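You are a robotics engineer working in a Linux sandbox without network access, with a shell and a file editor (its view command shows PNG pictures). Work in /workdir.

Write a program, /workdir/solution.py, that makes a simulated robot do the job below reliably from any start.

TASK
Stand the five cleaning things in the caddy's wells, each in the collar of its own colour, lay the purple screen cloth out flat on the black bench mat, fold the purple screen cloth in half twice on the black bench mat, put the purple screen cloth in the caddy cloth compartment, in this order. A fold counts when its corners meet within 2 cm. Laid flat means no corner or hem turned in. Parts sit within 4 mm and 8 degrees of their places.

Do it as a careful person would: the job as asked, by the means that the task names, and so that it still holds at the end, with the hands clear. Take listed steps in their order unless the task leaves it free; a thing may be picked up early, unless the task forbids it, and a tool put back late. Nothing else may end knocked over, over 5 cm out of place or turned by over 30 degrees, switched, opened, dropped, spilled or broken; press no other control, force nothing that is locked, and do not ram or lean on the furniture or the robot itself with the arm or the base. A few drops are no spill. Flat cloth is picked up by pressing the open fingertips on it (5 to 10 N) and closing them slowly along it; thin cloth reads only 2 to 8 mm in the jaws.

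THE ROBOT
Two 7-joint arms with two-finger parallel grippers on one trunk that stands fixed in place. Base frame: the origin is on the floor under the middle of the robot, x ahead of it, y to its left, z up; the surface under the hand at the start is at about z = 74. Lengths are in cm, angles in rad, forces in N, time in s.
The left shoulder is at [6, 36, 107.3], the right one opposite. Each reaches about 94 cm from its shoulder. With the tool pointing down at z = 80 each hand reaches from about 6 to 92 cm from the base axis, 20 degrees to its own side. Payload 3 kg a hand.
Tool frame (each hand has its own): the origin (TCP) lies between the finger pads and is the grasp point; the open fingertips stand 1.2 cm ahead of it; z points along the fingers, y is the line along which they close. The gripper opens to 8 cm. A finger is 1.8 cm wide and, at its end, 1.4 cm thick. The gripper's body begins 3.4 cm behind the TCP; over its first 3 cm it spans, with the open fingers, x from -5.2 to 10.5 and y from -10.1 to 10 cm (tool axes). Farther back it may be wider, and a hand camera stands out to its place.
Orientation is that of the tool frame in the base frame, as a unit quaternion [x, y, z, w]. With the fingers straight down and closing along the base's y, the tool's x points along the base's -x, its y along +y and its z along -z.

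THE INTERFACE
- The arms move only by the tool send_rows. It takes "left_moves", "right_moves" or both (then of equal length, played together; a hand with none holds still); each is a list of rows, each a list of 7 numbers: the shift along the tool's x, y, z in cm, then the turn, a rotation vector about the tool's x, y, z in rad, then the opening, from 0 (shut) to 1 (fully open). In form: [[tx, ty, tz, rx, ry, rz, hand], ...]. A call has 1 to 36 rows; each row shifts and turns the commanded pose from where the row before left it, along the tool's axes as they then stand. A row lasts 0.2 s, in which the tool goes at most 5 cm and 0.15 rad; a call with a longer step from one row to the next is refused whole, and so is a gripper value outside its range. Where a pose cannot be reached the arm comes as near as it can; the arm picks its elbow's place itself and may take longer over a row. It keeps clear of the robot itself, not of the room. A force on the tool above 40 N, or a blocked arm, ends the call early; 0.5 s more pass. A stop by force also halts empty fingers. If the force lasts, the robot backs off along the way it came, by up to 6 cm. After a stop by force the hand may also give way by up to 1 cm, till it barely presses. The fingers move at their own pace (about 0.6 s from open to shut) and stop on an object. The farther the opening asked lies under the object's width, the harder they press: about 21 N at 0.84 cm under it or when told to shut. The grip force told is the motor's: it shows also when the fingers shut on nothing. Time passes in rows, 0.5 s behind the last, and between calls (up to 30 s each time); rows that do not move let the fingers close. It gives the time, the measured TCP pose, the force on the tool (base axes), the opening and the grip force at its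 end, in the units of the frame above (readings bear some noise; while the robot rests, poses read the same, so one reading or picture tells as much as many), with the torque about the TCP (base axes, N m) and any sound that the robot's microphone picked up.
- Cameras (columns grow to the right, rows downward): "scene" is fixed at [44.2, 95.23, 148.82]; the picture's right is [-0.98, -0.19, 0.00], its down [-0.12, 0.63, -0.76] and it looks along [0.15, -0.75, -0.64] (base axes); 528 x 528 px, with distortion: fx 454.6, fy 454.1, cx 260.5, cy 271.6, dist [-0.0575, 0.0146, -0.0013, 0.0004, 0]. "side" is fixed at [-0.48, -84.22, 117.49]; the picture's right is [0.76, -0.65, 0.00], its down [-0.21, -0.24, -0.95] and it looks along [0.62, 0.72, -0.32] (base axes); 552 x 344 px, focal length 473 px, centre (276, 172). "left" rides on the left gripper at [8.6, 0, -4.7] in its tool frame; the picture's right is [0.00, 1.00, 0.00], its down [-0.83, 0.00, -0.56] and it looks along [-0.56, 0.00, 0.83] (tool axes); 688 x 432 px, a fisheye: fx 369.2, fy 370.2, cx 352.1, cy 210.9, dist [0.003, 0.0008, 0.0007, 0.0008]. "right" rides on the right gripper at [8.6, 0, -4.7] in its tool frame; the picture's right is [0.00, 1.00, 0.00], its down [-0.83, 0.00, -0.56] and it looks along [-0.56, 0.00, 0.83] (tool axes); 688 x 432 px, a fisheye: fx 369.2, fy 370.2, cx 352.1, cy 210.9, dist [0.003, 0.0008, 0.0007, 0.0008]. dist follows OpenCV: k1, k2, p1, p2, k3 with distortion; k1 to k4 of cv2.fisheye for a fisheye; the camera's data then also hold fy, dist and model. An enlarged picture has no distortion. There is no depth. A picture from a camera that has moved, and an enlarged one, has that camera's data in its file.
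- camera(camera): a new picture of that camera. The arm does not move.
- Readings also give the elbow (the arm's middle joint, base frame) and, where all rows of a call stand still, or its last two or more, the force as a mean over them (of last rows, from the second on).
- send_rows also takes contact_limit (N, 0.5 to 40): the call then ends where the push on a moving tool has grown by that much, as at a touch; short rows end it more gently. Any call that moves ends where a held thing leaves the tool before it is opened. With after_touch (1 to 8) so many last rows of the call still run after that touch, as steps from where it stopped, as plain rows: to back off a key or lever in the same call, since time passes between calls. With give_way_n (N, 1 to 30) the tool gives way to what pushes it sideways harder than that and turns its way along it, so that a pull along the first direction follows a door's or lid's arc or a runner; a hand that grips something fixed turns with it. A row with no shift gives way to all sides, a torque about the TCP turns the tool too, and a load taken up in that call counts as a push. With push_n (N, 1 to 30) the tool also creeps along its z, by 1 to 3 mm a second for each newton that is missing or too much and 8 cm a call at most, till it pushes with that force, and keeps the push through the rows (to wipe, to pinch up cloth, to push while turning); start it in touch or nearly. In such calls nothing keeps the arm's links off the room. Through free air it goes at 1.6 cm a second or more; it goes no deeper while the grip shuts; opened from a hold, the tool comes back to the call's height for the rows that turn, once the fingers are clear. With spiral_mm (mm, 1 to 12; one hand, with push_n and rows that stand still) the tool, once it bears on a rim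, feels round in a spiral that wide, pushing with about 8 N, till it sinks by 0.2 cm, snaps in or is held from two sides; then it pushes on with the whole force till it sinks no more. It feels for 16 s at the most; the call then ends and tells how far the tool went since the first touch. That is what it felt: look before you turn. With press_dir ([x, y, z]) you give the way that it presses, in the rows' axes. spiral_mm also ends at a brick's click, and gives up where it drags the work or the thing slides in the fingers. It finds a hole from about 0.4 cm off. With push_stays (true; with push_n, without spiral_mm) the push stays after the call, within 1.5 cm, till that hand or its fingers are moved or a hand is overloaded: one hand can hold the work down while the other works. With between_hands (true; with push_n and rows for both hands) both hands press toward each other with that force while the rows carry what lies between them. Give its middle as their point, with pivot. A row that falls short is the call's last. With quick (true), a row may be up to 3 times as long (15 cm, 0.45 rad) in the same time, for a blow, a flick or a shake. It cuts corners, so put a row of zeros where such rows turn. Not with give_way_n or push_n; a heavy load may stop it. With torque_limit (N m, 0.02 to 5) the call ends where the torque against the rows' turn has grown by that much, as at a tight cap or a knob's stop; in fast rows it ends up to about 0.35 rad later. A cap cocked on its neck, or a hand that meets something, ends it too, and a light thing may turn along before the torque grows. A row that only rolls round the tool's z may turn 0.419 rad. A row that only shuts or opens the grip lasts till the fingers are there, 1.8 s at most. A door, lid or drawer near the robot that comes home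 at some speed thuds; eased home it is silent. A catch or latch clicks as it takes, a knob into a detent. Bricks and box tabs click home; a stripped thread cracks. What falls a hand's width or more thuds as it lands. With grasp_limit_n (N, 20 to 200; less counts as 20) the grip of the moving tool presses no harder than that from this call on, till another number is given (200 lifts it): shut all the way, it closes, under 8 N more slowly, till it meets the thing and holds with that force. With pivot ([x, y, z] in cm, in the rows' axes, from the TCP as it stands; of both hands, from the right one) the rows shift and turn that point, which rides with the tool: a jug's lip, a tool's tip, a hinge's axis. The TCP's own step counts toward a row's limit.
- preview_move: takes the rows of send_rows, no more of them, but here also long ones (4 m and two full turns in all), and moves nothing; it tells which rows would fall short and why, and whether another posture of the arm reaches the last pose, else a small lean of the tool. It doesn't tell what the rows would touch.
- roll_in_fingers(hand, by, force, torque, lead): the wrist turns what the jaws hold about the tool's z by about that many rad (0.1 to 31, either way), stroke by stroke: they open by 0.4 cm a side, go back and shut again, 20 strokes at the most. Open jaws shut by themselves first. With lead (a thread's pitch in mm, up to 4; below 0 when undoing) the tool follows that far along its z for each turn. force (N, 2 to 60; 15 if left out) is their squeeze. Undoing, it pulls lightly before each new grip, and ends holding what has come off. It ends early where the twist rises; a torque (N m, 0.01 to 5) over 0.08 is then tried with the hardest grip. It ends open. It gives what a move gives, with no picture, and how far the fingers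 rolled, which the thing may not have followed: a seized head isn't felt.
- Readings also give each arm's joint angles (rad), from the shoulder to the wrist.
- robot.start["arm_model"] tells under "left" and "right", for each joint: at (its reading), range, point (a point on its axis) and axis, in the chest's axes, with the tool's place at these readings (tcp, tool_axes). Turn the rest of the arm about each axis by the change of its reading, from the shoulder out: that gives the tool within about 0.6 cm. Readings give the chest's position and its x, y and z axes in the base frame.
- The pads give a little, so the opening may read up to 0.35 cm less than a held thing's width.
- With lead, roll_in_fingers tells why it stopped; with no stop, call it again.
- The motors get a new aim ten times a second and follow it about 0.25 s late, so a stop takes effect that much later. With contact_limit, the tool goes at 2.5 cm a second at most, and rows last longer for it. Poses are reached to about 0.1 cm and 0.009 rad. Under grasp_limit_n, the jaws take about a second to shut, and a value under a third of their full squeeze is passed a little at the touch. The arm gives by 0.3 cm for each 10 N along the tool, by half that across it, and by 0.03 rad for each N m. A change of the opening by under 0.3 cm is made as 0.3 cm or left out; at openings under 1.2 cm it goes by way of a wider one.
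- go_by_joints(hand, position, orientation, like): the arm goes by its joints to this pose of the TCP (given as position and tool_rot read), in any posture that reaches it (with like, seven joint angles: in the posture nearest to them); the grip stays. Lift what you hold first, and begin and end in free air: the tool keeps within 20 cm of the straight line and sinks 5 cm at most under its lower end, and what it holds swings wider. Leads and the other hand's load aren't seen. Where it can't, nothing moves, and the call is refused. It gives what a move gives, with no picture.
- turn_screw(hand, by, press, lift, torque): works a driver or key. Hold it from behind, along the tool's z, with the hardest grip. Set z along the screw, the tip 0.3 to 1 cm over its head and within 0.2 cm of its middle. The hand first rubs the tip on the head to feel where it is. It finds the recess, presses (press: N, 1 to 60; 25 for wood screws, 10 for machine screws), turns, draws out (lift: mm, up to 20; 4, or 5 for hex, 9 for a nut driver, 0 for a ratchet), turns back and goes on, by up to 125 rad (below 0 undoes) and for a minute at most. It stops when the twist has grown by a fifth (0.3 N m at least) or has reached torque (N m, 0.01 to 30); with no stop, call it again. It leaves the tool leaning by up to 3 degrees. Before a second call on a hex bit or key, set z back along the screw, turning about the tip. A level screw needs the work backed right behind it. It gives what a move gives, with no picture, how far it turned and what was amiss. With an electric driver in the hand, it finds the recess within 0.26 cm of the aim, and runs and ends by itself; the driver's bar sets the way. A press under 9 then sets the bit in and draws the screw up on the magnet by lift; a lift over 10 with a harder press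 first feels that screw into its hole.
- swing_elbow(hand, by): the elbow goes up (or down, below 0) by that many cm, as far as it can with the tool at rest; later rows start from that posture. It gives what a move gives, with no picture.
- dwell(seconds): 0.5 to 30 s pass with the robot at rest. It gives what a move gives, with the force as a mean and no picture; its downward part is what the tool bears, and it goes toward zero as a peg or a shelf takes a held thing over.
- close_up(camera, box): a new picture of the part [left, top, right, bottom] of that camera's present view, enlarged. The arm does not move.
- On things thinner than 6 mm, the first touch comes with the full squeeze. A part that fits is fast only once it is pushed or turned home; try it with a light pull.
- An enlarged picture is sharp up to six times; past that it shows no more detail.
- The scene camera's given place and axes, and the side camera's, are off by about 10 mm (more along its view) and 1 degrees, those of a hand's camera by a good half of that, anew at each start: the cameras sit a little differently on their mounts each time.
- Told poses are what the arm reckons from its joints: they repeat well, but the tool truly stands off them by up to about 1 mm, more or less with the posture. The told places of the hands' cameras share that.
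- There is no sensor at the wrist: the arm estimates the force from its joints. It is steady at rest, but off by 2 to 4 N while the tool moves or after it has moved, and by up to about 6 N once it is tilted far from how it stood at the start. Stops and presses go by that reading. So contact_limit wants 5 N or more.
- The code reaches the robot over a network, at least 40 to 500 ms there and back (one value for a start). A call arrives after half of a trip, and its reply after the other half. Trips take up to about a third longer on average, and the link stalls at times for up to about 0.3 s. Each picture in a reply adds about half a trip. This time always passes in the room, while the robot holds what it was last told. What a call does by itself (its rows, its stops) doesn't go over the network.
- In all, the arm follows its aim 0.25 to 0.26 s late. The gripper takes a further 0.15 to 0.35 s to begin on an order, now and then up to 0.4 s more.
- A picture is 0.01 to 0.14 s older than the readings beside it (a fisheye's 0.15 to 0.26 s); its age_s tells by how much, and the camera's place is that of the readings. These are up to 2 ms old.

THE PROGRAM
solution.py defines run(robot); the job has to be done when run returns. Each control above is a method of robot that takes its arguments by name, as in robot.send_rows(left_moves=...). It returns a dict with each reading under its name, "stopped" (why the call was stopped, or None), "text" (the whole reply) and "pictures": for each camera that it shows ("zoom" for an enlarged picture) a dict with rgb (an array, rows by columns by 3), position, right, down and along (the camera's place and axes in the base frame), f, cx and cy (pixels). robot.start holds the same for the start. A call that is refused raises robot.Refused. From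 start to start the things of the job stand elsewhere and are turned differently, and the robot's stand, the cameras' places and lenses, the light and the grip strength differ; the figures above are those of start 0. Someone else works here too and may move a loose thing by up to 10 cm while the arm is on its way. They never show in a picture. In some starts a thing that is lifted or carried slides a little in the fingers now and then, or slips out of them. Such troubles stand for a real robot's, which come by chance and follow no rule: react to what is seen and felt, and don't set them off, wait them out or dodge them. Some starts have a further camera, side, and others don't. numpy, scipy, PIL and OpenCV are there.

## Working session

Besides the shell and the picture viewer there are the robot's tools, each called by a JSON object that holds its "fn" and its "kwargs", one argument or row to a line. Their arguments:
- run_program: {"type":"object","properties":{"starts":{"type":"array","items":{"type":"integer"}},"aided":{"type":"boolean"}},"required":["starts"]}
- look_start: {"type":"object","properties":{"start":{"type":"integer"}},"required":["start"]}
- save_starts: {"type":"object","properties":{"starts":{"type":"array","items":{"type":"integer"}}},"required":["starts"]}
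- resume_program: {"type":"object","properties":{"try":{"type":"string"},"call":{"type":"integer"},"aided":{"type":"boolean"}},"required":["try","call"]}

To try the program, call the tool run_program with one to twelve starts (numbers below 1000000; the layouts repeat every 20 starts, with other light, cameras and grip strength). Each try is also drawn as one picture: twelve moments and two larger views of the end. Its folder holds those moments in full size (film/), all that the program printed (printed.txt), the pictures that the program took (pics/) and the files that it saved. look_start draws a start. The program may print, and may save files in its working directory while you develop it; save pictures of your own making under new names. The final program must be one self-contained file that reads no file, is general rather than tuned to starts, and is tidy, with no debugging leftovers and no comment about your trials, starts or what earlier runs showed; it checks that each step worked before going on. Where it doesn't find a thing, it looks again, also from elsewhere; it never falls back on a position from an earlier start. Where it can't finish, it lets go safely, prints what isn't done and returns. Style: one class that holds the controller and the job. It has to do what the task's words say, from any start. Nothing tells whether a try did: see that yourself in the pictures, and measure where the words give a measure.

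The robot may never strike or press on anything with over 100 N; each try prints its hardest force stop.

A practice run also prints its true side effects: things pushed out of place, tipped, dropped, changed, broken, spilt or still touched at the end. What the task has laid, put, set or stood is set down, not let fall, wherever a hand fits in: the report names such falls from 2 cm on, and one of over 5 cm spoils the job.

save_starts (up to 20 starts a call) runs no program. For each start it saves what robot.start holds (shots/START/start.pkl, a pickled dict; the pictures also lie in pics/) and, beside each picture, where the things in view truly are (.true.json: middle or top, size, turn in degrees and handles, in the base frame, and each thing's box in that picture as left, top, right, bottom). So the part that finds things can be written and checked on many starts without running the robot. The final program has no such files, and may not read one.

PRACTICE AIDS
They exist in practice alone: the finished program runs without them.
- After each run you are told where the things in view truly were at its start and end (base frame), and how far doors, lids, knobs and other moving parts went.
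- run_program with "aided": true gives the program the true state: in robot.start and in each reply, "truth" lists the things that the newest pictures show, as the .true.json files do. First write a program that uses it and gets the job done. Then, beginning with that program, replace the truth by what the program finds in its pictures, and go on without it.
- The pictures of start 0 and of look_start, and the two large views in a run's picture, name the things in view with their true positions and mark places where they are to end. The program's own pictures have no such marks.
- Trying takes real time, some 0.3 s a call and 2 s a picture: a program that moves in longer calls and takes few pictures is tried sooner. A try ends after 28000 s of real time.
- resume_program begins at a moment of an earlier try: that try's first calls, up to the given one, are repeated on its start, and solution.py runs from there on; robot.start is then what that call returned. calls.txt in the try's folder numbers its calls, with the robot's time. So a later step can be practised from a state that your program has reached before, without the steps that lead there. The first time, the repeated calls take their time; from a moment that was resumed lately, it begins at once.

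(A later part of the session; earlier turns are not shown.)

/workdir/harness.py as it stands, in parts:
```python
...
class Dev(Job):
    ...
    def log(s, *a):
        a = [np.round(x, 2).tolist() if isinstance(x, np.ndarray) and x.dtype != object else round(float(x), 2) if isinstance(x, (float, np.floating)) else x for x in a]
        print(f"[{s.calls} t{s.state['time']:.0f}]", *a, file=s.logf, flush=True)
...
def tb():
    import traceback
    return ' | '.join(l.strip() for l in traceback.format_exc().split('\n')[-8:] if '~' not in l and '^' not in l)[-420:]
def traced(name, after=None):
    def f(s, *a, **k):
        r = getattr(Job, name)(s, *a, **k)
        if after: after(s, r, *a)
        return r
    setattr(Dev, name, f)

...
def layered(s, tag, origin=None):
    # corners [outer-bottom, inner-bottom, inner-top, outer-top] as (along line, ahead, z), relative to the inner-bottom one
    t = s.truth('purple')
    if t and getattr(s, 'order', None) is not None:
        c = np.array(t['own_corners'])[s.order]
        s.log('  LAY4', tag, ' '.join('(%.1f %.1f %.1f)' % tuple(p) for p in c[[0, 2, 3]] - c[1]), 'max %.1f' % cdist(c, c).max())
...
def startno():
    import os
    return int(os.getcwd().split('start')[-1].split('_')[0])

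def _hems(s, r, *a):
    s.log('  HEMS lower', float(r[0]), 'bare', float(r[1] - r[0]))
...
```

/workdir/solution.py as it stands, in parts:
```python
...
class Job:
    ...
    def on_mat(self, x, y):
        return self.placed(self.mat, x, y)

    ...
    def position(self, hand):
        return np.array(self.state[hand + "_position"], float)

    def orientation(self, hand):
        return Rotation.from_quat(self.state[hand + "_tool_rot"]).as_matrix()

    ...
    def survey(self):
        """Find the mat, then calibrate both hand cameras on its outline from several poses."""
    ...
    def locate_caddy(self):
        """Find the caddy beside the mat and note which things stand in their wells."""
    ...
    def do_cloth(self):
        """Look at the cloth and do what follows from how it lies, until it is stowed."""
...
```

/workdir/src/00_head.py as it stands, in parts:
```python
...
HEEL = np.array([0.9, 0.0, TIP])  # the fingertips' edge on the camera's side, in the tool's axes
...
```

```bash
cd /workdir && cat src/60_clothsee.py && cat harness.py && cat exp9.py | tail -40 && cat dev.py && cat exp1.py
```

```text
    # ------------------------------------------------------------------ seeing the cloth

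    def cloth_shape(self, view):
        """The cloth's outline on the bench, counter-clockwise and evenly spaced, or None."""
        low = self.on_mat(-32, -62)
        mask, seen = self.from_above(view, self.coloured(view, PURPLE).astype(np.float32), low, low + [64, 130], CELL, BENCH + 0.1)
        mask = ndimage.binary_opening(ndimage.binary_closing(seen & (mask > 0.5), iterations=2))
        contours, _ = cv2.findContours(mask.astype(np.uint8), cv2.RETR_EXTERNAL, cv2.CHAIN_APPROX_NONE)
        contour = max(contours, key=cv2.contourArea, default=None)
        if contour is None or cv2.contourArea(contour) * CELL ** 2 < 6:
            return None
        cells = contour[:, 0, ::-1]
        points = ndimage.gaussian_filter1d(low + cells * CELL, 1.2, axis=0, mode="wrap")
        if cv2.contourArea(points.astype(np.float32), oriented=True) < 0:
            points, cells = points[::-1], cells[::-1]
        sure = ~ndimage.binary_dilation(~seen, iterations=3)[tuple(cells.T)]
        run = np.r_[0, np.cumsum(np.linalg.norm(np.diff(points, axis=0), axis=1))]
        even = np.arange(0, run[-1], CELL)
        points = np.column_stack([np.interp(even, run, column) for column in points.T])
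        shape = SimpleNamespace(view=view, points=points, sure=np.interp(even, run, sure) > 0.99,
                                area=cv2.contourArea(contour) * CELL ** 2, middle=low + np.argwhere(mask).mean(0) * CELL)
        shape.corners = self.corners(shape)
        return shape

    def corners(self, shape):
        """The outline's pointed places, each with its two edges and how far it is from a flat right angle."""
        points, reach = shape.points, int(2.5 / CELL)
        before, after = points - np.roll(points, reach, 0), np.roll(points, -reach, 0) - points
        turn = np.degrees(np.arctan2(before[:, 0] * after[:, 1] - before[:, 1] * after[:, 0], np.sum(before * after, 1)))
        found = []
        for k in np.flatnonzero((turn == ndimage.maximum_filter1d(turn, 2 * reach, mode="wrap")) & (turn > 35)):
            arcs = [(k + way * np.arange(int(0.7 / CELL), int(4.5 / CELL))) % len(points) for way in (1, -1)]
            if not shape.sure[np.r_[k, arcs[0][:12], arcs[1][:12]]].all():
                continue
            middles = np.array([points[arc].mean(0) for arc in arcs])
            edges = np.array([np.linalg.svd(points[arc] - middle)[2][0] for arc, middle in zip(arcs, middles)])
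            edges *= np.sign(np.sum(edges * (middles - points[k]), 1))[:, None]
            normals = edges[:, ::-1] * [-1, 1]
            angle = np.degrees(np.arccos(np.clip(edges[0] @ edges[1], -1, 1)))
            if not 15 < angle < 150:
                continue
            tip = np.linalg.solve(normals, np.sum(normals * middles, 1))
            waviness = max(np.std((points[arc] - middle) @ normal) for arc, middle, normal in zip(arcs, middles, normals))
            blunt = np.linalg.norm(points - tip, axis=1).min()
            found.append(SimpleNamespace(tip=tip if blunt < 0.6 else points[k], edges=edges, inward=self.unit(edges.sum(0)),
                                         angle=angle, index=k, flaw=abs(angle - 88) / 20 + waviness / 0.15 + blunt / 0.6))
        return found

    def rectangle(self, shape):
        """The least rectangle round an outline: its size and how much of it is filled; also the four
        points where the cloth's hems would meet, and how far the outline stays from each of them."""
        box = cv2.boxPoints(cv2.minAreaRect(shape.points.astype(np.float32))).astype(float)
        ends = box[np.argsort(box @ self.heading(self.mat[2]))].reshape(2, 2, 2)
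        corners = np.array([end[np.argsort(-end[:, 1])] for end in ends])
        depth, width = corners[1, 0] - corners[0, 0], corners[0, 0] - corners[0, 1]
        size = np.linalg.norm([depth, width], axis=1)
        tips = []
        for corner in corners.reshape(4, 2):
            ways = self.unit([depth, width])
            ways *= np.sign(ways @ (box.mean(0) - corner))[:, None]
            local = (shape.points - corner) @ ways.T
            hems = [local[(np.abs(local[:, 1 - k] - 5.5) < 2) & (local[:, k] < size[k] / 2), k] for k in (0, 1)]
            tips.append(corner + [np.median(hem) if len(hem) else 0.0 for hem in hems] @ ways)
        return SimpleNamespace(tips=np.array(tips), size=size, inward=self.unit(depth), leftward=self.unit(width),
                               middle=box.mean(0), filled=shape.area / size.prod(), shape=shape,
                               gaps=cdist(tips, shape.points).min(1))

    def side(self, box, way):
        """The middle of that side of a rectangle's cloth which faces a way."""
        offsets = box.shape.points - box.middle
        return box.middle + way * np.median((offsets @ way)[(np.abs(offsets @ [-way[1], way[0]]) < 3.5) & (offsets @ way > 0)])

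    def form(self, box, slack=0.0):
        """1, 2 or 3 where a rectangle is the cloth laid flat, neatly folded once or neatly folded twice; else 0."""
        for form, size, over, filled, gap in ((1, (CLOTH, CLOTH), 3.2, 0.945, 1.1),
                                              (2, (CLOTH / 2, CLOTH), 2.4, 0.935, 1.2),
                                              (3, (CLOTH / 2, CLOTH / 2), 2.55, 0.9, (1.8, 1.8, 2.6, 1.8))):
            excess = box.size - size
            if (-0.5 < excess.min() and excess.sum() < over + slack and box.filled > filled - slack / 100
                    and np.all(box.gaps - slack < gap)):
                return form
        return 0

    def waviness(self, box, way):
        """How far the side of a folded packet that faces a way strays from a straight line."""
        along, out = np.transpose((box.shape.points - box.middle) @ np.transpose([[-way[1], way[0]], way]))
        side = (np.abs(along) < 6.3) & (out > 0)
        return np.ptp(out[side] - np.polyval(np.polyfit(along[side], out[side], 1), along[side]))

    def shading(self, view, origin, ways, spans, blur):
        """How steeply the cloth's shading changes, as it does at ridges and hems, on a grid along two ways."""
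        steps = np.stack(np.meshgrid(*(np.arange(*span, 0.25) for span in spans)), -1)
        pixels = self.project(view, self.at_height(origin + steps @ ways, BENCH + 0.1))
        shade = np.log(self.sample(cv2.GaussianBlur(self.grey(view), (0, 0), blur), pixels) + 5)
        return steps, np.hypot(*np.gradient(shade, 0.25))

    def neat(self, box, slack):
        """Whether a packet on the mat shows no stray corner at its hems and no ridge that would draw one in."""
        _, slopes = self.shading(box.shape.view, box.middle, np.array([box.inward, box.leftward]), ((-6.5, 4.5), (-5.0, 6.0)), 2.9)
        return self.waviness(box, -box.inward) < 0.42 + slack / 2 and np.percentile(slopes, 98) < 0.17 + slack / 8

    def hem_depth(self, view, point, inward):
        """How far inward from a point the cloth begins, seen between the open fingers."""
        depth, across = np.arange(-1.5, 4.5, 0.04), np.linspace(-1.2, 1.2, 15)
        pixels = self.project(view, self.at_height(self.placed([*point, self.bearing(inward)], *np.meshgrid(depth, across)), BENCH + 0.1))
        tint = self.sample(self.tint(view, PURPLE), pixels).mean(0)
        return depth[np.argmax(tint > 0.3 * np.percentile(tint, 80))]

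    def trailing(self, shape, direction):
        """The well formed corner that lies farthest in a direction, or else the outline's farthest point."""
        tip = shape.points[np.argmax(shape.points @ direction)]
        inward = self.bearing(shape.points[np.linalg.norm(shape.points - tip, axis=1) < 6].mean(0) - tip)
        blunt = SimpleNamespace(tip=tip, edges=self.heading(inward + np.array([-45, 45])).T, angle=90, flaw=3.5)
        corners = [c for c in shape.corners if c.tip @ direction > tip @ direction - 4 and c.angle < 125]
        return max([*corners, blunt], key=lambda c: c.tip @ direction - 2 * c.flaw)

    def roughness(self, view, corner):
        """How much the shading shows of folds or other layers just inside a corner."""
        steps, slopes = self.shading(view, corner.tip, corner.edges, [(0.8, 6.5)] * 2, 1.0)
        return np.percentile(slopes[steps.sum(-1) < 8], 90)

    def best_corner(self, shape):
        """The corner that lies flattest and freest of those which the right hand can take, or None."""
        rated = [(c.flaw + self.roughness(shape.view, c) / 0.15, c) for c in shape.corners if self.can_take("right", c, 1)]
        return min((option for option in rated if option[0] < 3.3), key=lambda option: option[0], default=(0, None))[1]

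    def hem_ends(self, shape):
        """Two clean corners with a whole hem between them, the one for the left hand first, or None. A cloth
        that lies nearly flat is rather taken so that it turns over, which brings up what is tucked under it."""
        options = []
        for a, b in ((a, b) for a in shape.corners for b in shape.corners if max(a.flaw, b.flaw) < 2.0):
            way, line = self.unit(a.tip - b.tip), self.bearing(a.tip - b.tip)
            hem = int(np.argmax(a.edges @ -way))
            if (-2.4 < np.linalg.norm(a.tip - b.tip) - CLOTH < 1.5 and min(a.edges[hem] @ -way, b.edges[1 - hem] @ way) > 0.95
                    and -25 < line < 140 and self.can_take("left", a, hem) and self.can_take("right", b, 1 - hem)):
                options.append((a.flaw + b.flaw + abs(line - 90) / 60 + 1.5 * (hem != (shape.area > 900)), (a, b)))
        return min(options, key=lambda option: option[0], default=(0, None))[1]

# ---- dev harness
import pickle, time, sys
class Dev(Job):
    def __init__(s, robot):
        s.logf = open('log.txt', 'w'); s.k = 0; s.calls = 0
        robot.start.setdefault('arm_model', pickle.load(open('/workdir/shots/0/start.pkl', 'rb'))['arm_model'])
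        super().__init__(robot)
    def restore(s, path):
        d = pickle.load(open('/workdir/runs/' + path + '.pkl', 'rb'))
        s.mount, s.mat, s.balance, s.caddy = d['mount'], d['mat'], d['balance'], d['caddy']
        for h in HANDS:
            if s.width(h) < 0.6: s.opening[h] = 0.0
    def log(s, *a):
        a = [np.round(x, 2).tolist() if isinstance(x, np.ndarray) and x.dtype != object else round(float(x), 2) if isinstance(x, (float, np.floating)) else x for x in a]
        print(f"[{s.calls} t{s.state['time']:.0f}]", *a, file=s.logf, flush=True)
    def call(s, name, **kw):
        s.calls += 1
        if s.state['time'] > getattr(s, 'cap', 1250): raise KeyError('time cap')
        r = super().call(name, **kw)
        if r.get('stopped') and 'as much as was asked' not in r['stopped']: s.log('STOP', r['stopped'][:130])
        odd = [l[:160] for l in r['text'].split('\n') if 'short' in l]
        if odd and name != 'preview_move': s.log('NOTE', odd)
        return r
    def look(s, camera, name=None):
        return s.keep(super().look(camera), camera, name)
    def zoom(s, camera, box, name):
        return s.keep(s.view(camera, s.call('close_up', camera=camera, box=box)['pictures']['zoom']), camera, name)
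    def snap(s, name, centre=None, half=26, camera='scene'):
        if not hasattr(s, 'fixed'): s.fixed = {}
        if camera not in s.fixed: s.fixed[camera] = Job.look(s, camera)
        v = s.fixed[camera]; c = s.spot(21, 0, 78.0) if centre is None else np.array(centre, float)
        u = s.project(v, c); r = half * v.focal[0] / np.linalg.norm(c - v.origin)
        H, W = v.rgb.shape[:2]
        s.zoom(camera, [int(max(0, u[0] - r)), int(max(0, u[1] - r * .63)), int(min(W, u[0] + r)), int(min(H, u[1] + r * .63))], name)
    def keep(s, v, camera, name):
        d = dict(vars(v)); d['state'] = {k: x for k, x in s.state.items() if k not in ('pictures', 'text', 'arm_model')}
        d['mount'] = {h: m.copy() for h, m in s.mount.items()}; d['mat'] = s.mat; d['balance'] = s.balance; d['caddy'] = s.caddy
        rgb = d.pop('rgb'); d['png'] = cv2.imencode('.png', rgb)[1]
        d['call'] = s.calls
        pickle.dump(d, open((name or f'v{s.calls:03d}_{camera}') + '.pkl', 'wb'))
        return v
    def truth(s, key):
        for t in s.state.get('truth', []):
            if key in t['name']: return t
    def cl(s, tag=''):
        t = s.truth('purple')
        if t: s.log('   cloth', tag, t['own_corners'], t.get('lies_open'), t.get('top_z')); return np.array(t['own_corners'])
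    def st(s, tag=''):
        s.log(tag, *[x for h in HANDS for x in (h[0], s.position(h), s.width(h), s.force(h))])
    def pose_truth(s, name):
        t = s.truth(name)
        return t and (t['centre'], t['tilt'])
    def pick(s, hand, name, stance):
        f = s.seen[name].foot; up = s.seen[name].standing
        r = super().pick(hand, name, stance)
        s.log('PICK', hand, name[:3], 'up' if up else 'LYING', np.round(stance), f, '->', r and 'ok', 'w', s.width(hand), '' if r else s.pose_truth(name))
        return r
    def check_grip(s, hand, held, view):
        f0 = held.foot.copy(); r = super().check_grip(hand, held, view)
        ax = s.orientation(hand); foot = s.position(hand) + ax @ held.foot; axis = ax @ held.axis
        t = s.truth(held.name); c = foot + axis * THINGS[held.name].shape[-1][0] / 2
        if not r or np.linalg.norm(held.foot - f0) > 0.4 or (t and np.linalg.norm(c - t['centre']) > 0.25):
            s.log('  grip', r, 'moved', held.foot - f0, 'axis', axis, 'centre', c, 'w', s.width(hand), s.pose_truth(held.name))
        return r
    def fit_caddy(s, view, *a):
        c = s.caddy; r = super().fit_caddy(view, *a)
        if not r or (not a and np.linalg.norm(s.well(THINGS['green polish jar']) - s.well(THINGS['green polish jar'], c)) > 0.2): s.log('  caddy', r, s.caddy)
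        return r
    def lower(s, hand, held, level, step):
        r = super().lower(hand, held, level, step)
        if r > level + 0.75: s.log('  lower', level, 'reached', r, s.force(hand))
        return r
    def carry(s, hand, held, route, stance):
        r = super().carry(hand, held, route, stance)
        if not r: s.log('  CARRY LOST', held.name, s.position(hand), s.width(hand))
        return r
    def insert(s, held):
        r = super().insert(held); s.log('INSERT', held.name[:3], r); return r
    def seated(s, view, thing):
        r = super().seated(view, thing)
        if not r: s.log('NOT SEATED', thing.hue)
        return r
    def search(s, name, near):
        if name not in s.seen: s.log('SEARCH', name[:3])
        return super().search(name, near)
    def shape_log(s, tag, sh):
        s.log(tag, 'area', round(sh.area), [(np.round(c.tip, 1).tolist(), round(c.angle), round(float(c.flaw), 1)) for c in sh.corners if c.flaw < 3.5]); s.cl()
def tb():
    import traceback
    return ' | '.join(l.strip() for l in traceback.format_exc().split('\n')[-8:] if '~' not in l and '^' not in l)[-420:]
def traced(name, after=None):
    def f(s, *a, **k):
        r = getattr(Job, name)(s, *a, **k)
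        if after: after(s, r, *a)
        return r
    setattr(Dev, name, f)

def corner_error(s, tip):
    t = s.truth('purple')
    return t and round(float(np.linalg.norm(np.array(t['own_corners'])[:, :2] - tip, axis=1).min()), 1)
def brief(s):
    t = s.truth('purple')
    if not t: return ''
    c = np.array(t['own_corners']); d = np.linalg.norm(c[:, None] - c, axis=2)
    return f"open {t.get('lies_open')} top {t.get('top_z')} d {np.round(np.sort(d[np.triu_indices(4, 1)]), 1).tolist()} z {c[:, 2].max()}"
def _has(s, *hands):
    r = Job.has_cloth(s, *hands)
    import inspect
    if inspect.stack()[1].function == 'pinch' and (not r or inspect.stack()[2].function != 'take'):
        s.log('pinch ok' if r else 'pinch FAILED', *[x for h in hands for x in (h[0], s.width(h), s.state[h + '_gripper_force'])])
    return r
Dev.has_cloth = _has
traced('trailing', lambda s, r, sh, d: s.log('  trailing', np.round(r.tip, 1).tolist(), round(r.angle), round(float(r.flaw), 1), 'dist', round(float(np.linalg.norm(r.tip - s.position('right')[:2])), 1), 'err', corner_error(s, r.tip)))
traced('stretch', lambda s, r, *a: s.log('  stretch', r, s.width('left'), s.width('right')))
def lowest(s):
    t = s.truth('purple')
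    return t and np.round(np.sort(s.position('right')[2] - np.array(t['own_corners'])[:, 2])).astype(int).tolist()
def layered(s, tag, origin=None):
    # corners [outer-bottom, inner-bottom, inner-top, outer-top] as (along line, ahead, z), relative to the inner-bottom one
    t = s.truth('purple')
    if t and getattr(s, 'order', None) is not None:
        c = np.array(t['own_corners'])[s.order]
        s.log('  LAY4', tag, ' '.join('(%.1f %.1f %.1f)' % tuple(p) for p in c[[0, 2, 3]] - c[1]), 'max %.1f' % cdist(c, c).max())
def _fold_again(s, box):
    t = s.truth('purple'); s.order = None
    if t:
        c = np.array(t['own_corners']); k = np.argsort(c[:, 1]); r, l = k[:2], k[2:]
        s.order = [*r[np.argsort(-c[r, 2])], *l[np.argsort(c[l, 2])]]; layered(s, 'strip')
    Job.fold_again(s, box); s.log('FOLD_AGAIN done')
def _withdraw(s):
    if s.apart() < 20: layered(s, 'held'); s.log('   widths', s.width('left'), s.width('right'), s.state['left_gripper_force'], s.state['right_gripper_force'])
    Job.withdraw(s)
Dev.withdraw = _withdraw
def _box(s, r, sh):
    if sh is getattr(s, 'lastshape', None): return
    s.lastshape = sh
    s.log('BOX', s.form(r), 'at', np.round(r.middle, 1), 'size', np.round(r.size, 1), 'fill', r.filled, 'gaps', np.round(r.gaps.ravel(), 1), '|', brief(s))
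    if r.size.max() < 19: layered(s, 'box')
traced('rectangle', _box)
for _n in ('toss', 'hold_across', 'hold_along', 'smooth', 'take_hem', 'lay', 'draw_back', 'fold_once', 'fold_again', 'stow', 'stock_caddy'):
    traced(_n, lambda s, r, *a, _n=_n: s.log(_n.upper(), 'done'))
Dev.fold_again = _fold_again
def _check(s, condition, trouble):
    if not condition: s.log('TROUBLE', trouble)
    Job.check(condition, trouble)
Dev.check = _check
def print(*a, **k):
    import builtins
    if 'file' in k: builtins.print(*a, **k)
def runno():
    import os
    return int(os.path.basename(os.getcwd())[:3])
def startno():
    import os
    return int(os.getcwd().split('start')[-1].split('_')[0])

def _hems(s, r, *a):
    s.log('  HEMS lower', float(r[0]), 'bare', float(r[1] - r[0]))
traced('hems', _hems)
traced('bare_lower_hem', lambda s, r, *a: (s.log('  BARE', float(r[1])), layered(s, 'rucked')))
traced('neat', lambda s, r, box, *a: s.log('  neat', r, s.waviness(box, -box.inward)))
for _n in ('turn', 'set_down'):
    traced(_n, lambda s, r, hand, held, _n=_n: s.log(_n.upper(), held.name[:3], s.stance(hand), s.width(hand), s.pose_truth(held.name)))
traced('give_up', lambda s, r, t: s.log('GAVE UP', t))
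traced('roll_free', lambda s, r, hand, name, middle, *a: (Job.look(s, 'scene'), s.log('ROLL', name[:3], 'from', middle, s.pose_truth(name))))
traced('best_corner', lambda s, r, sh: s.log('  best', r and (np.round(r.tip, 1).tolist(), round(float(r.flaw), 1), round(float(s.roughness(sh.view, r)), 2), 'err', corner_error(s, r.tip)), len(sh.corners)))
        lower, upper = Job.hems(s, view, hem, box.inward)
        e = (edge()[:2] - hem) @ box.inward
        s.log('  ROCK', tag, 'lower', float(lower), 'upper', float(upper), 'edge', e, 'z', edge()[2], 'f', s.force('right')); layered(s, tag)
        return lower, e
    lower, e = measure('down')
    for k in range(3):
        if e > lower + out - 0.12: break
        s.move(step=0.3, rest=1, options={'push_n': 5}, right=[(s.position('right') + (lower + out - e) * inward,)])
        lower, e = measure('dragged')
    e0 = edge()
    s.move(turn=3.0, rest=2, options={'push_n': 5}, right=[(e0 - s.tool(line, p) @ EDGE, (line, p, 0)) for p in (6, 12, 18)])
    measure('rocked')
    if not first:
        s.hover(far, 4.5); s.touch(far, 4.5, 5)
    s.gather(HANDS, 4.5, 0.0, 7)
    s.move(step=0.6, rest=1, **{h: [(s.position(h) + 1.4 * UP, None, 0.0)] for h in HANDS})
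    s.look('right', 'arch%03d' % (s.calls + 1)); layered(s, 'shut'); s.log('   widths', s.width('left'), s.width('right'))
    s.check(s.has_cloth(*HANDS), 'the folded cloth could not be pinched')
    apart, middle = s.apart(), (s.position("left") + s.position("right")) / 2
    splay = (10, 15)
    s.tow_pair([s.pair(s.at_height(middle, 93.0), turned, apart, 0, splay) for turned in np.linspace(line + 10, 90, 9)])
    s.draw_over_edge(apart, max(-5.5, 27.0 - s.spot(0)[0]), 21.5, splay)
    s.part()
Job.fold_again = fold_again
class Enough(Exception): pass
def spread(s, shape, attempt):
    if getattr(s, 'order', None) is not None: raise Enough()
    Job.spread(s, shape, attempt)
Dev.spread = spread
def run(robot):
    j = Dev(robot); n = j.N = startno(); j.cap = 470
    j.VAR = (n // 20 % 2, (-3, -7)[n // 40 % 2], 0.9, 0.5); j.log('VAR', j.VAR)
    shown = j.shown
    j.shown = lambda box, slack: shown(box, 0.8 if j.stage == 2 else slack)
    try:
        j.survey(); j.locate_caddy(); j.cloth_place = j.on_mat(-3, -41)
        j.do_cloth(); j.log('DONE')
    except Exception as e:
        j.log(tb())
    j.log('END')
import sys, glob, pickle, json, time, numpy as np
def source(): return ''.join(open(f).read() for f in sorted(glob.glob('/workdir/src/*.py')))
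def load():
    src=source(); open('/workdir/_job.py','w').write(src)
    import importlib, _job
    importlib.reload(_job); return _job
class Fake:
    def __init__(s,i): s.start=pickle.load(open(f'/workdir/shots/{i}/start.pkl','rb'))
def truth0(i):
    d={}
    for f in glob.glob(f'/workdir/shots/{i}/pics/*.true.json'):
        for o in json.load(open(f))['things']: d[o['name']]=o
    return d
def build(exp):
    open('/workdir/solution.py','w').write(source().split('\ndef run(robot)')[0]+open('/workdir/harness.py').read()+'\n'+open(exp).read())
from types import SimpleNamespace
import cv2, os
from PIL import Image
def loadview(path):
    d=pickle.load(open(path,'rb'))
    if d.get('png') is not None: d['rgb']=cv2.imdecode(d['png'],cv2.IMREAD_COLOR)
    d.setdefault('gap',8.0)
    return SimpleNamespace(**d)
def runs(n=None):
    al=sorted(glob.glob('/workdir/runs/*'))
    n=n or int(os.path.basename(al[-1])[:3])
    return sorted([d for d in al if int(os.path.basename(d)[:3])==n],key=lambda d:int(d.split('start')[-1].split('_')[0]))
def showv(paths,cols=3,scale=0.7,out='/workdir/v/a.png'):
    from tools import sheet
    paths=[p for p in paths if os.path.exists(p)]
    sheet([loadview(p).rgb for p in paths],cols,out,scale,[p.split('start')[-1].replace('.pkl','') for p in paths])

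def setup(J,d,first='c0'):
    """Job with calibration and white balance from a run's saved views"""
    i=int(d.split('start')[-1].split('_')[0]); j=J.Job(Fake(i%20)); fs=sorted(glob.glob(d+'/*.pkl'),key=os.path.getmtime)
    w=loadview(fs[-1]); j.mount=w.mount; j.mat=w.mat
    if hasattr(w,'balance'): j.balance=w.balance; j.caddy=w.caddy; return j
    for h in J.HANDS:
        view=[v for v in map(loadview,fs[:2]) if v.camera==h][0]
        grid = j.at_height(j.on_mat(*np.meshgrid(np.linspace(-20, 20, 30), np.linspace(-26, 26, 30))), 74)
        pixels = j.project(view, grid); c,r = pixels[j.clear_of_fingers(view, pixels)].astype(int).T
        n = np.median(view.rgb[r,c], axis=0); j.balance[h]=n.mean()/n
    return j
def overlay(j,v,thing,foot,axis,half=50,k=4):
    u=j.project(v,j.outline(v,thing,foot,axis)); c=u.mean(0); half=max(half,0.65*np.ptp(u,axis=0).max()); k=360/(2*half)
    M=np.array([[k,0,(half-c[0])*k],[0,k,(half-c[1])*k]])
    im=cv2.warpAffine(v.rgb,M,(360,360),flags=cv2.INTER_CUBIC)
    p,n,f=j.trace(v,j.tint(v,thing),thing,foot,axis,0.3)
    for a,b,ok in zip(u,p,f):
        cv2.circle(im,tuple(((M@np.r_[a,1])*16).astype(int)),20,(255,255,255),-1,cv2.LINE_AA,4)
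        if ok: cv2.circle(im,tuple(((M@np.r_[b,1])*16).astype(int)),20,(255,0,255),-1,cv2.LINE_AA,4)
    return im
if __name__=='__main__': build(sys.argv[1])
def run(robot):
    j = Dev(robot); n = startno(); j.cap = 1500
    try:
        j.work(); j.log('DONE')
    except Unfinished as e:
        j.log(tb()); j.cap = 9999; j.give_up(e)
    except Exception as e:
        j.log(tb())
    j.log('END')
```

```bash
cd /workdir && python3 - <<'E'
s=open('harness.py').read()
a=s.index("def _hems(s, r, *a):"); b=s.index("traced('neat'")
s=s[:a]+"""traced('hem_depth', lambda s, r, view, hem, inward: (s.log('  HEM', float(r), 'heel', float(((s.position('right') + s.orientation('right') @ HEEL)[:2] - hem) @ inward)), layered(s, 'push')))
traced('push_back', lambda s, r, *a: s.log('  PUSH_BACK', r))
traced('stand_on_lower_layer', lambda s, r, *a: layered(s, 'rocked'))
"""+s[b:]
s=s.replace("if inspect.stack()[1].function == 'pinch' and (not r or inspect.stack()[2].function != 'take'):","if inspect.stack()[1].function == 'nip' and (not r or inspect.stack()[3].function != 'take'):")
open('harness.py','w').write(s)
E
cat > exp10.py <<'E'
def run(robot):
    j = Dev(robot); n = j.N = startno(); j.cap = 760
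    try:
        j.survey(); j.locate_caddy(); j.cloth_place = j.on_mat(-3, -41)
        j.do_cloth(); j.log('DONE')
    except Exception as e:
        j.log(tb())
    j.log('END')
E
python3 dev.py exp10.py && python3 -m py_compile solution.py && cat seq.py && cat pf3.py
```

```text
import sys,re,dev
n=int(sys.argv[1])
for d in dev.runs(n):
    out=[]
    L=open(d+'/log.txt').read().split('\n')
    k=next((i for i,l in enumerate(L) if 'STOCK_CADDY' in l),-1)
    for l in L[k+1:]:
        m=re.match(r'\[(\d+) t(\d+)\]\s+(.*)',l)
        if not m: continue
        c,t,x=m.groups()
        if x.startswith('trailing'):
            g=re.search(r'\] (\d+) ([\d.]+) dist ([\d.]+) err (\S+)',x); out.append(f"{float(g[3]):.0f}/{g[4]}")
        elif x.startswith('BOX'):
            g=re.search(r'open (\S+)',x); dd=re.search(r' d \[(.*?)\]',x); 
            out.append(f"\n  {c}:B{x[4]}({g and g[1]})" + (f"d{dd[1].split(', ')[-1] if x[4]=='3' else dd[1].split(', ')[1]}" if dd and x[4] in '23' else ''))
        elif x.startswith('stretch'): out.append('s'+x.split()[1][:4])
        elif x.startswith('TROUBLE'): out.append('!'+'_'.join(x.split()[-3:]))
        elif x.startswith('pinch F'): out.append('pf')
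        elif x.startswith('STOP'): out.append('STOP40' if '40 N' in x else 'LOST' if 'left the tool' in x else 'BLOCK')
        elif x.endswith('done'): out.append(x.split()[0].lower())
        elif x.startswith(('DONE','END')): out.append(x+t)
    print(d.split('_')[-1],' '.join(out[:int(sys.argv[2]) if len(sys.argv)>2 else 999]).replace('\n  ','| '))
from dev import *
import re
J=load()
for n in map(int,sys.argv[1].split(',')):
  for d in runs(n):
    st=d.split('start')[-1]
    fs={int(re.match(r'v(\d+)',os.path.basename(f)).group(1)):f for f in glob.glob(d+'/v[0-9]*.pkl')}
    LL=open(d+'/log.txt').read().split('\n'); want=False; out=[]
    for l in LL:
        if 'FOLD_AGAIN done' in l or 'STOW done' in l: want=l.split()[2]
        if want and 'BOX' in l:
            c0=int(l[1:].split()[0]); v=loadview(fs[max(c for c in fs if c<=c0)])
            j=J.Job(Fake(0)); j.mount,j.mat,j.balance,j.caddy=v.mount,v.mat,v.balance,v.caddy
            b=j.rectangle(j.cloth_shape(v)); mm=re.search(r'd \[.*, ([\d.]+)\]',l)
            out.append(f'{want[:4]} {mm[1]}->{j.shown(b,0)}'); want=False
    print(st,*out)
```

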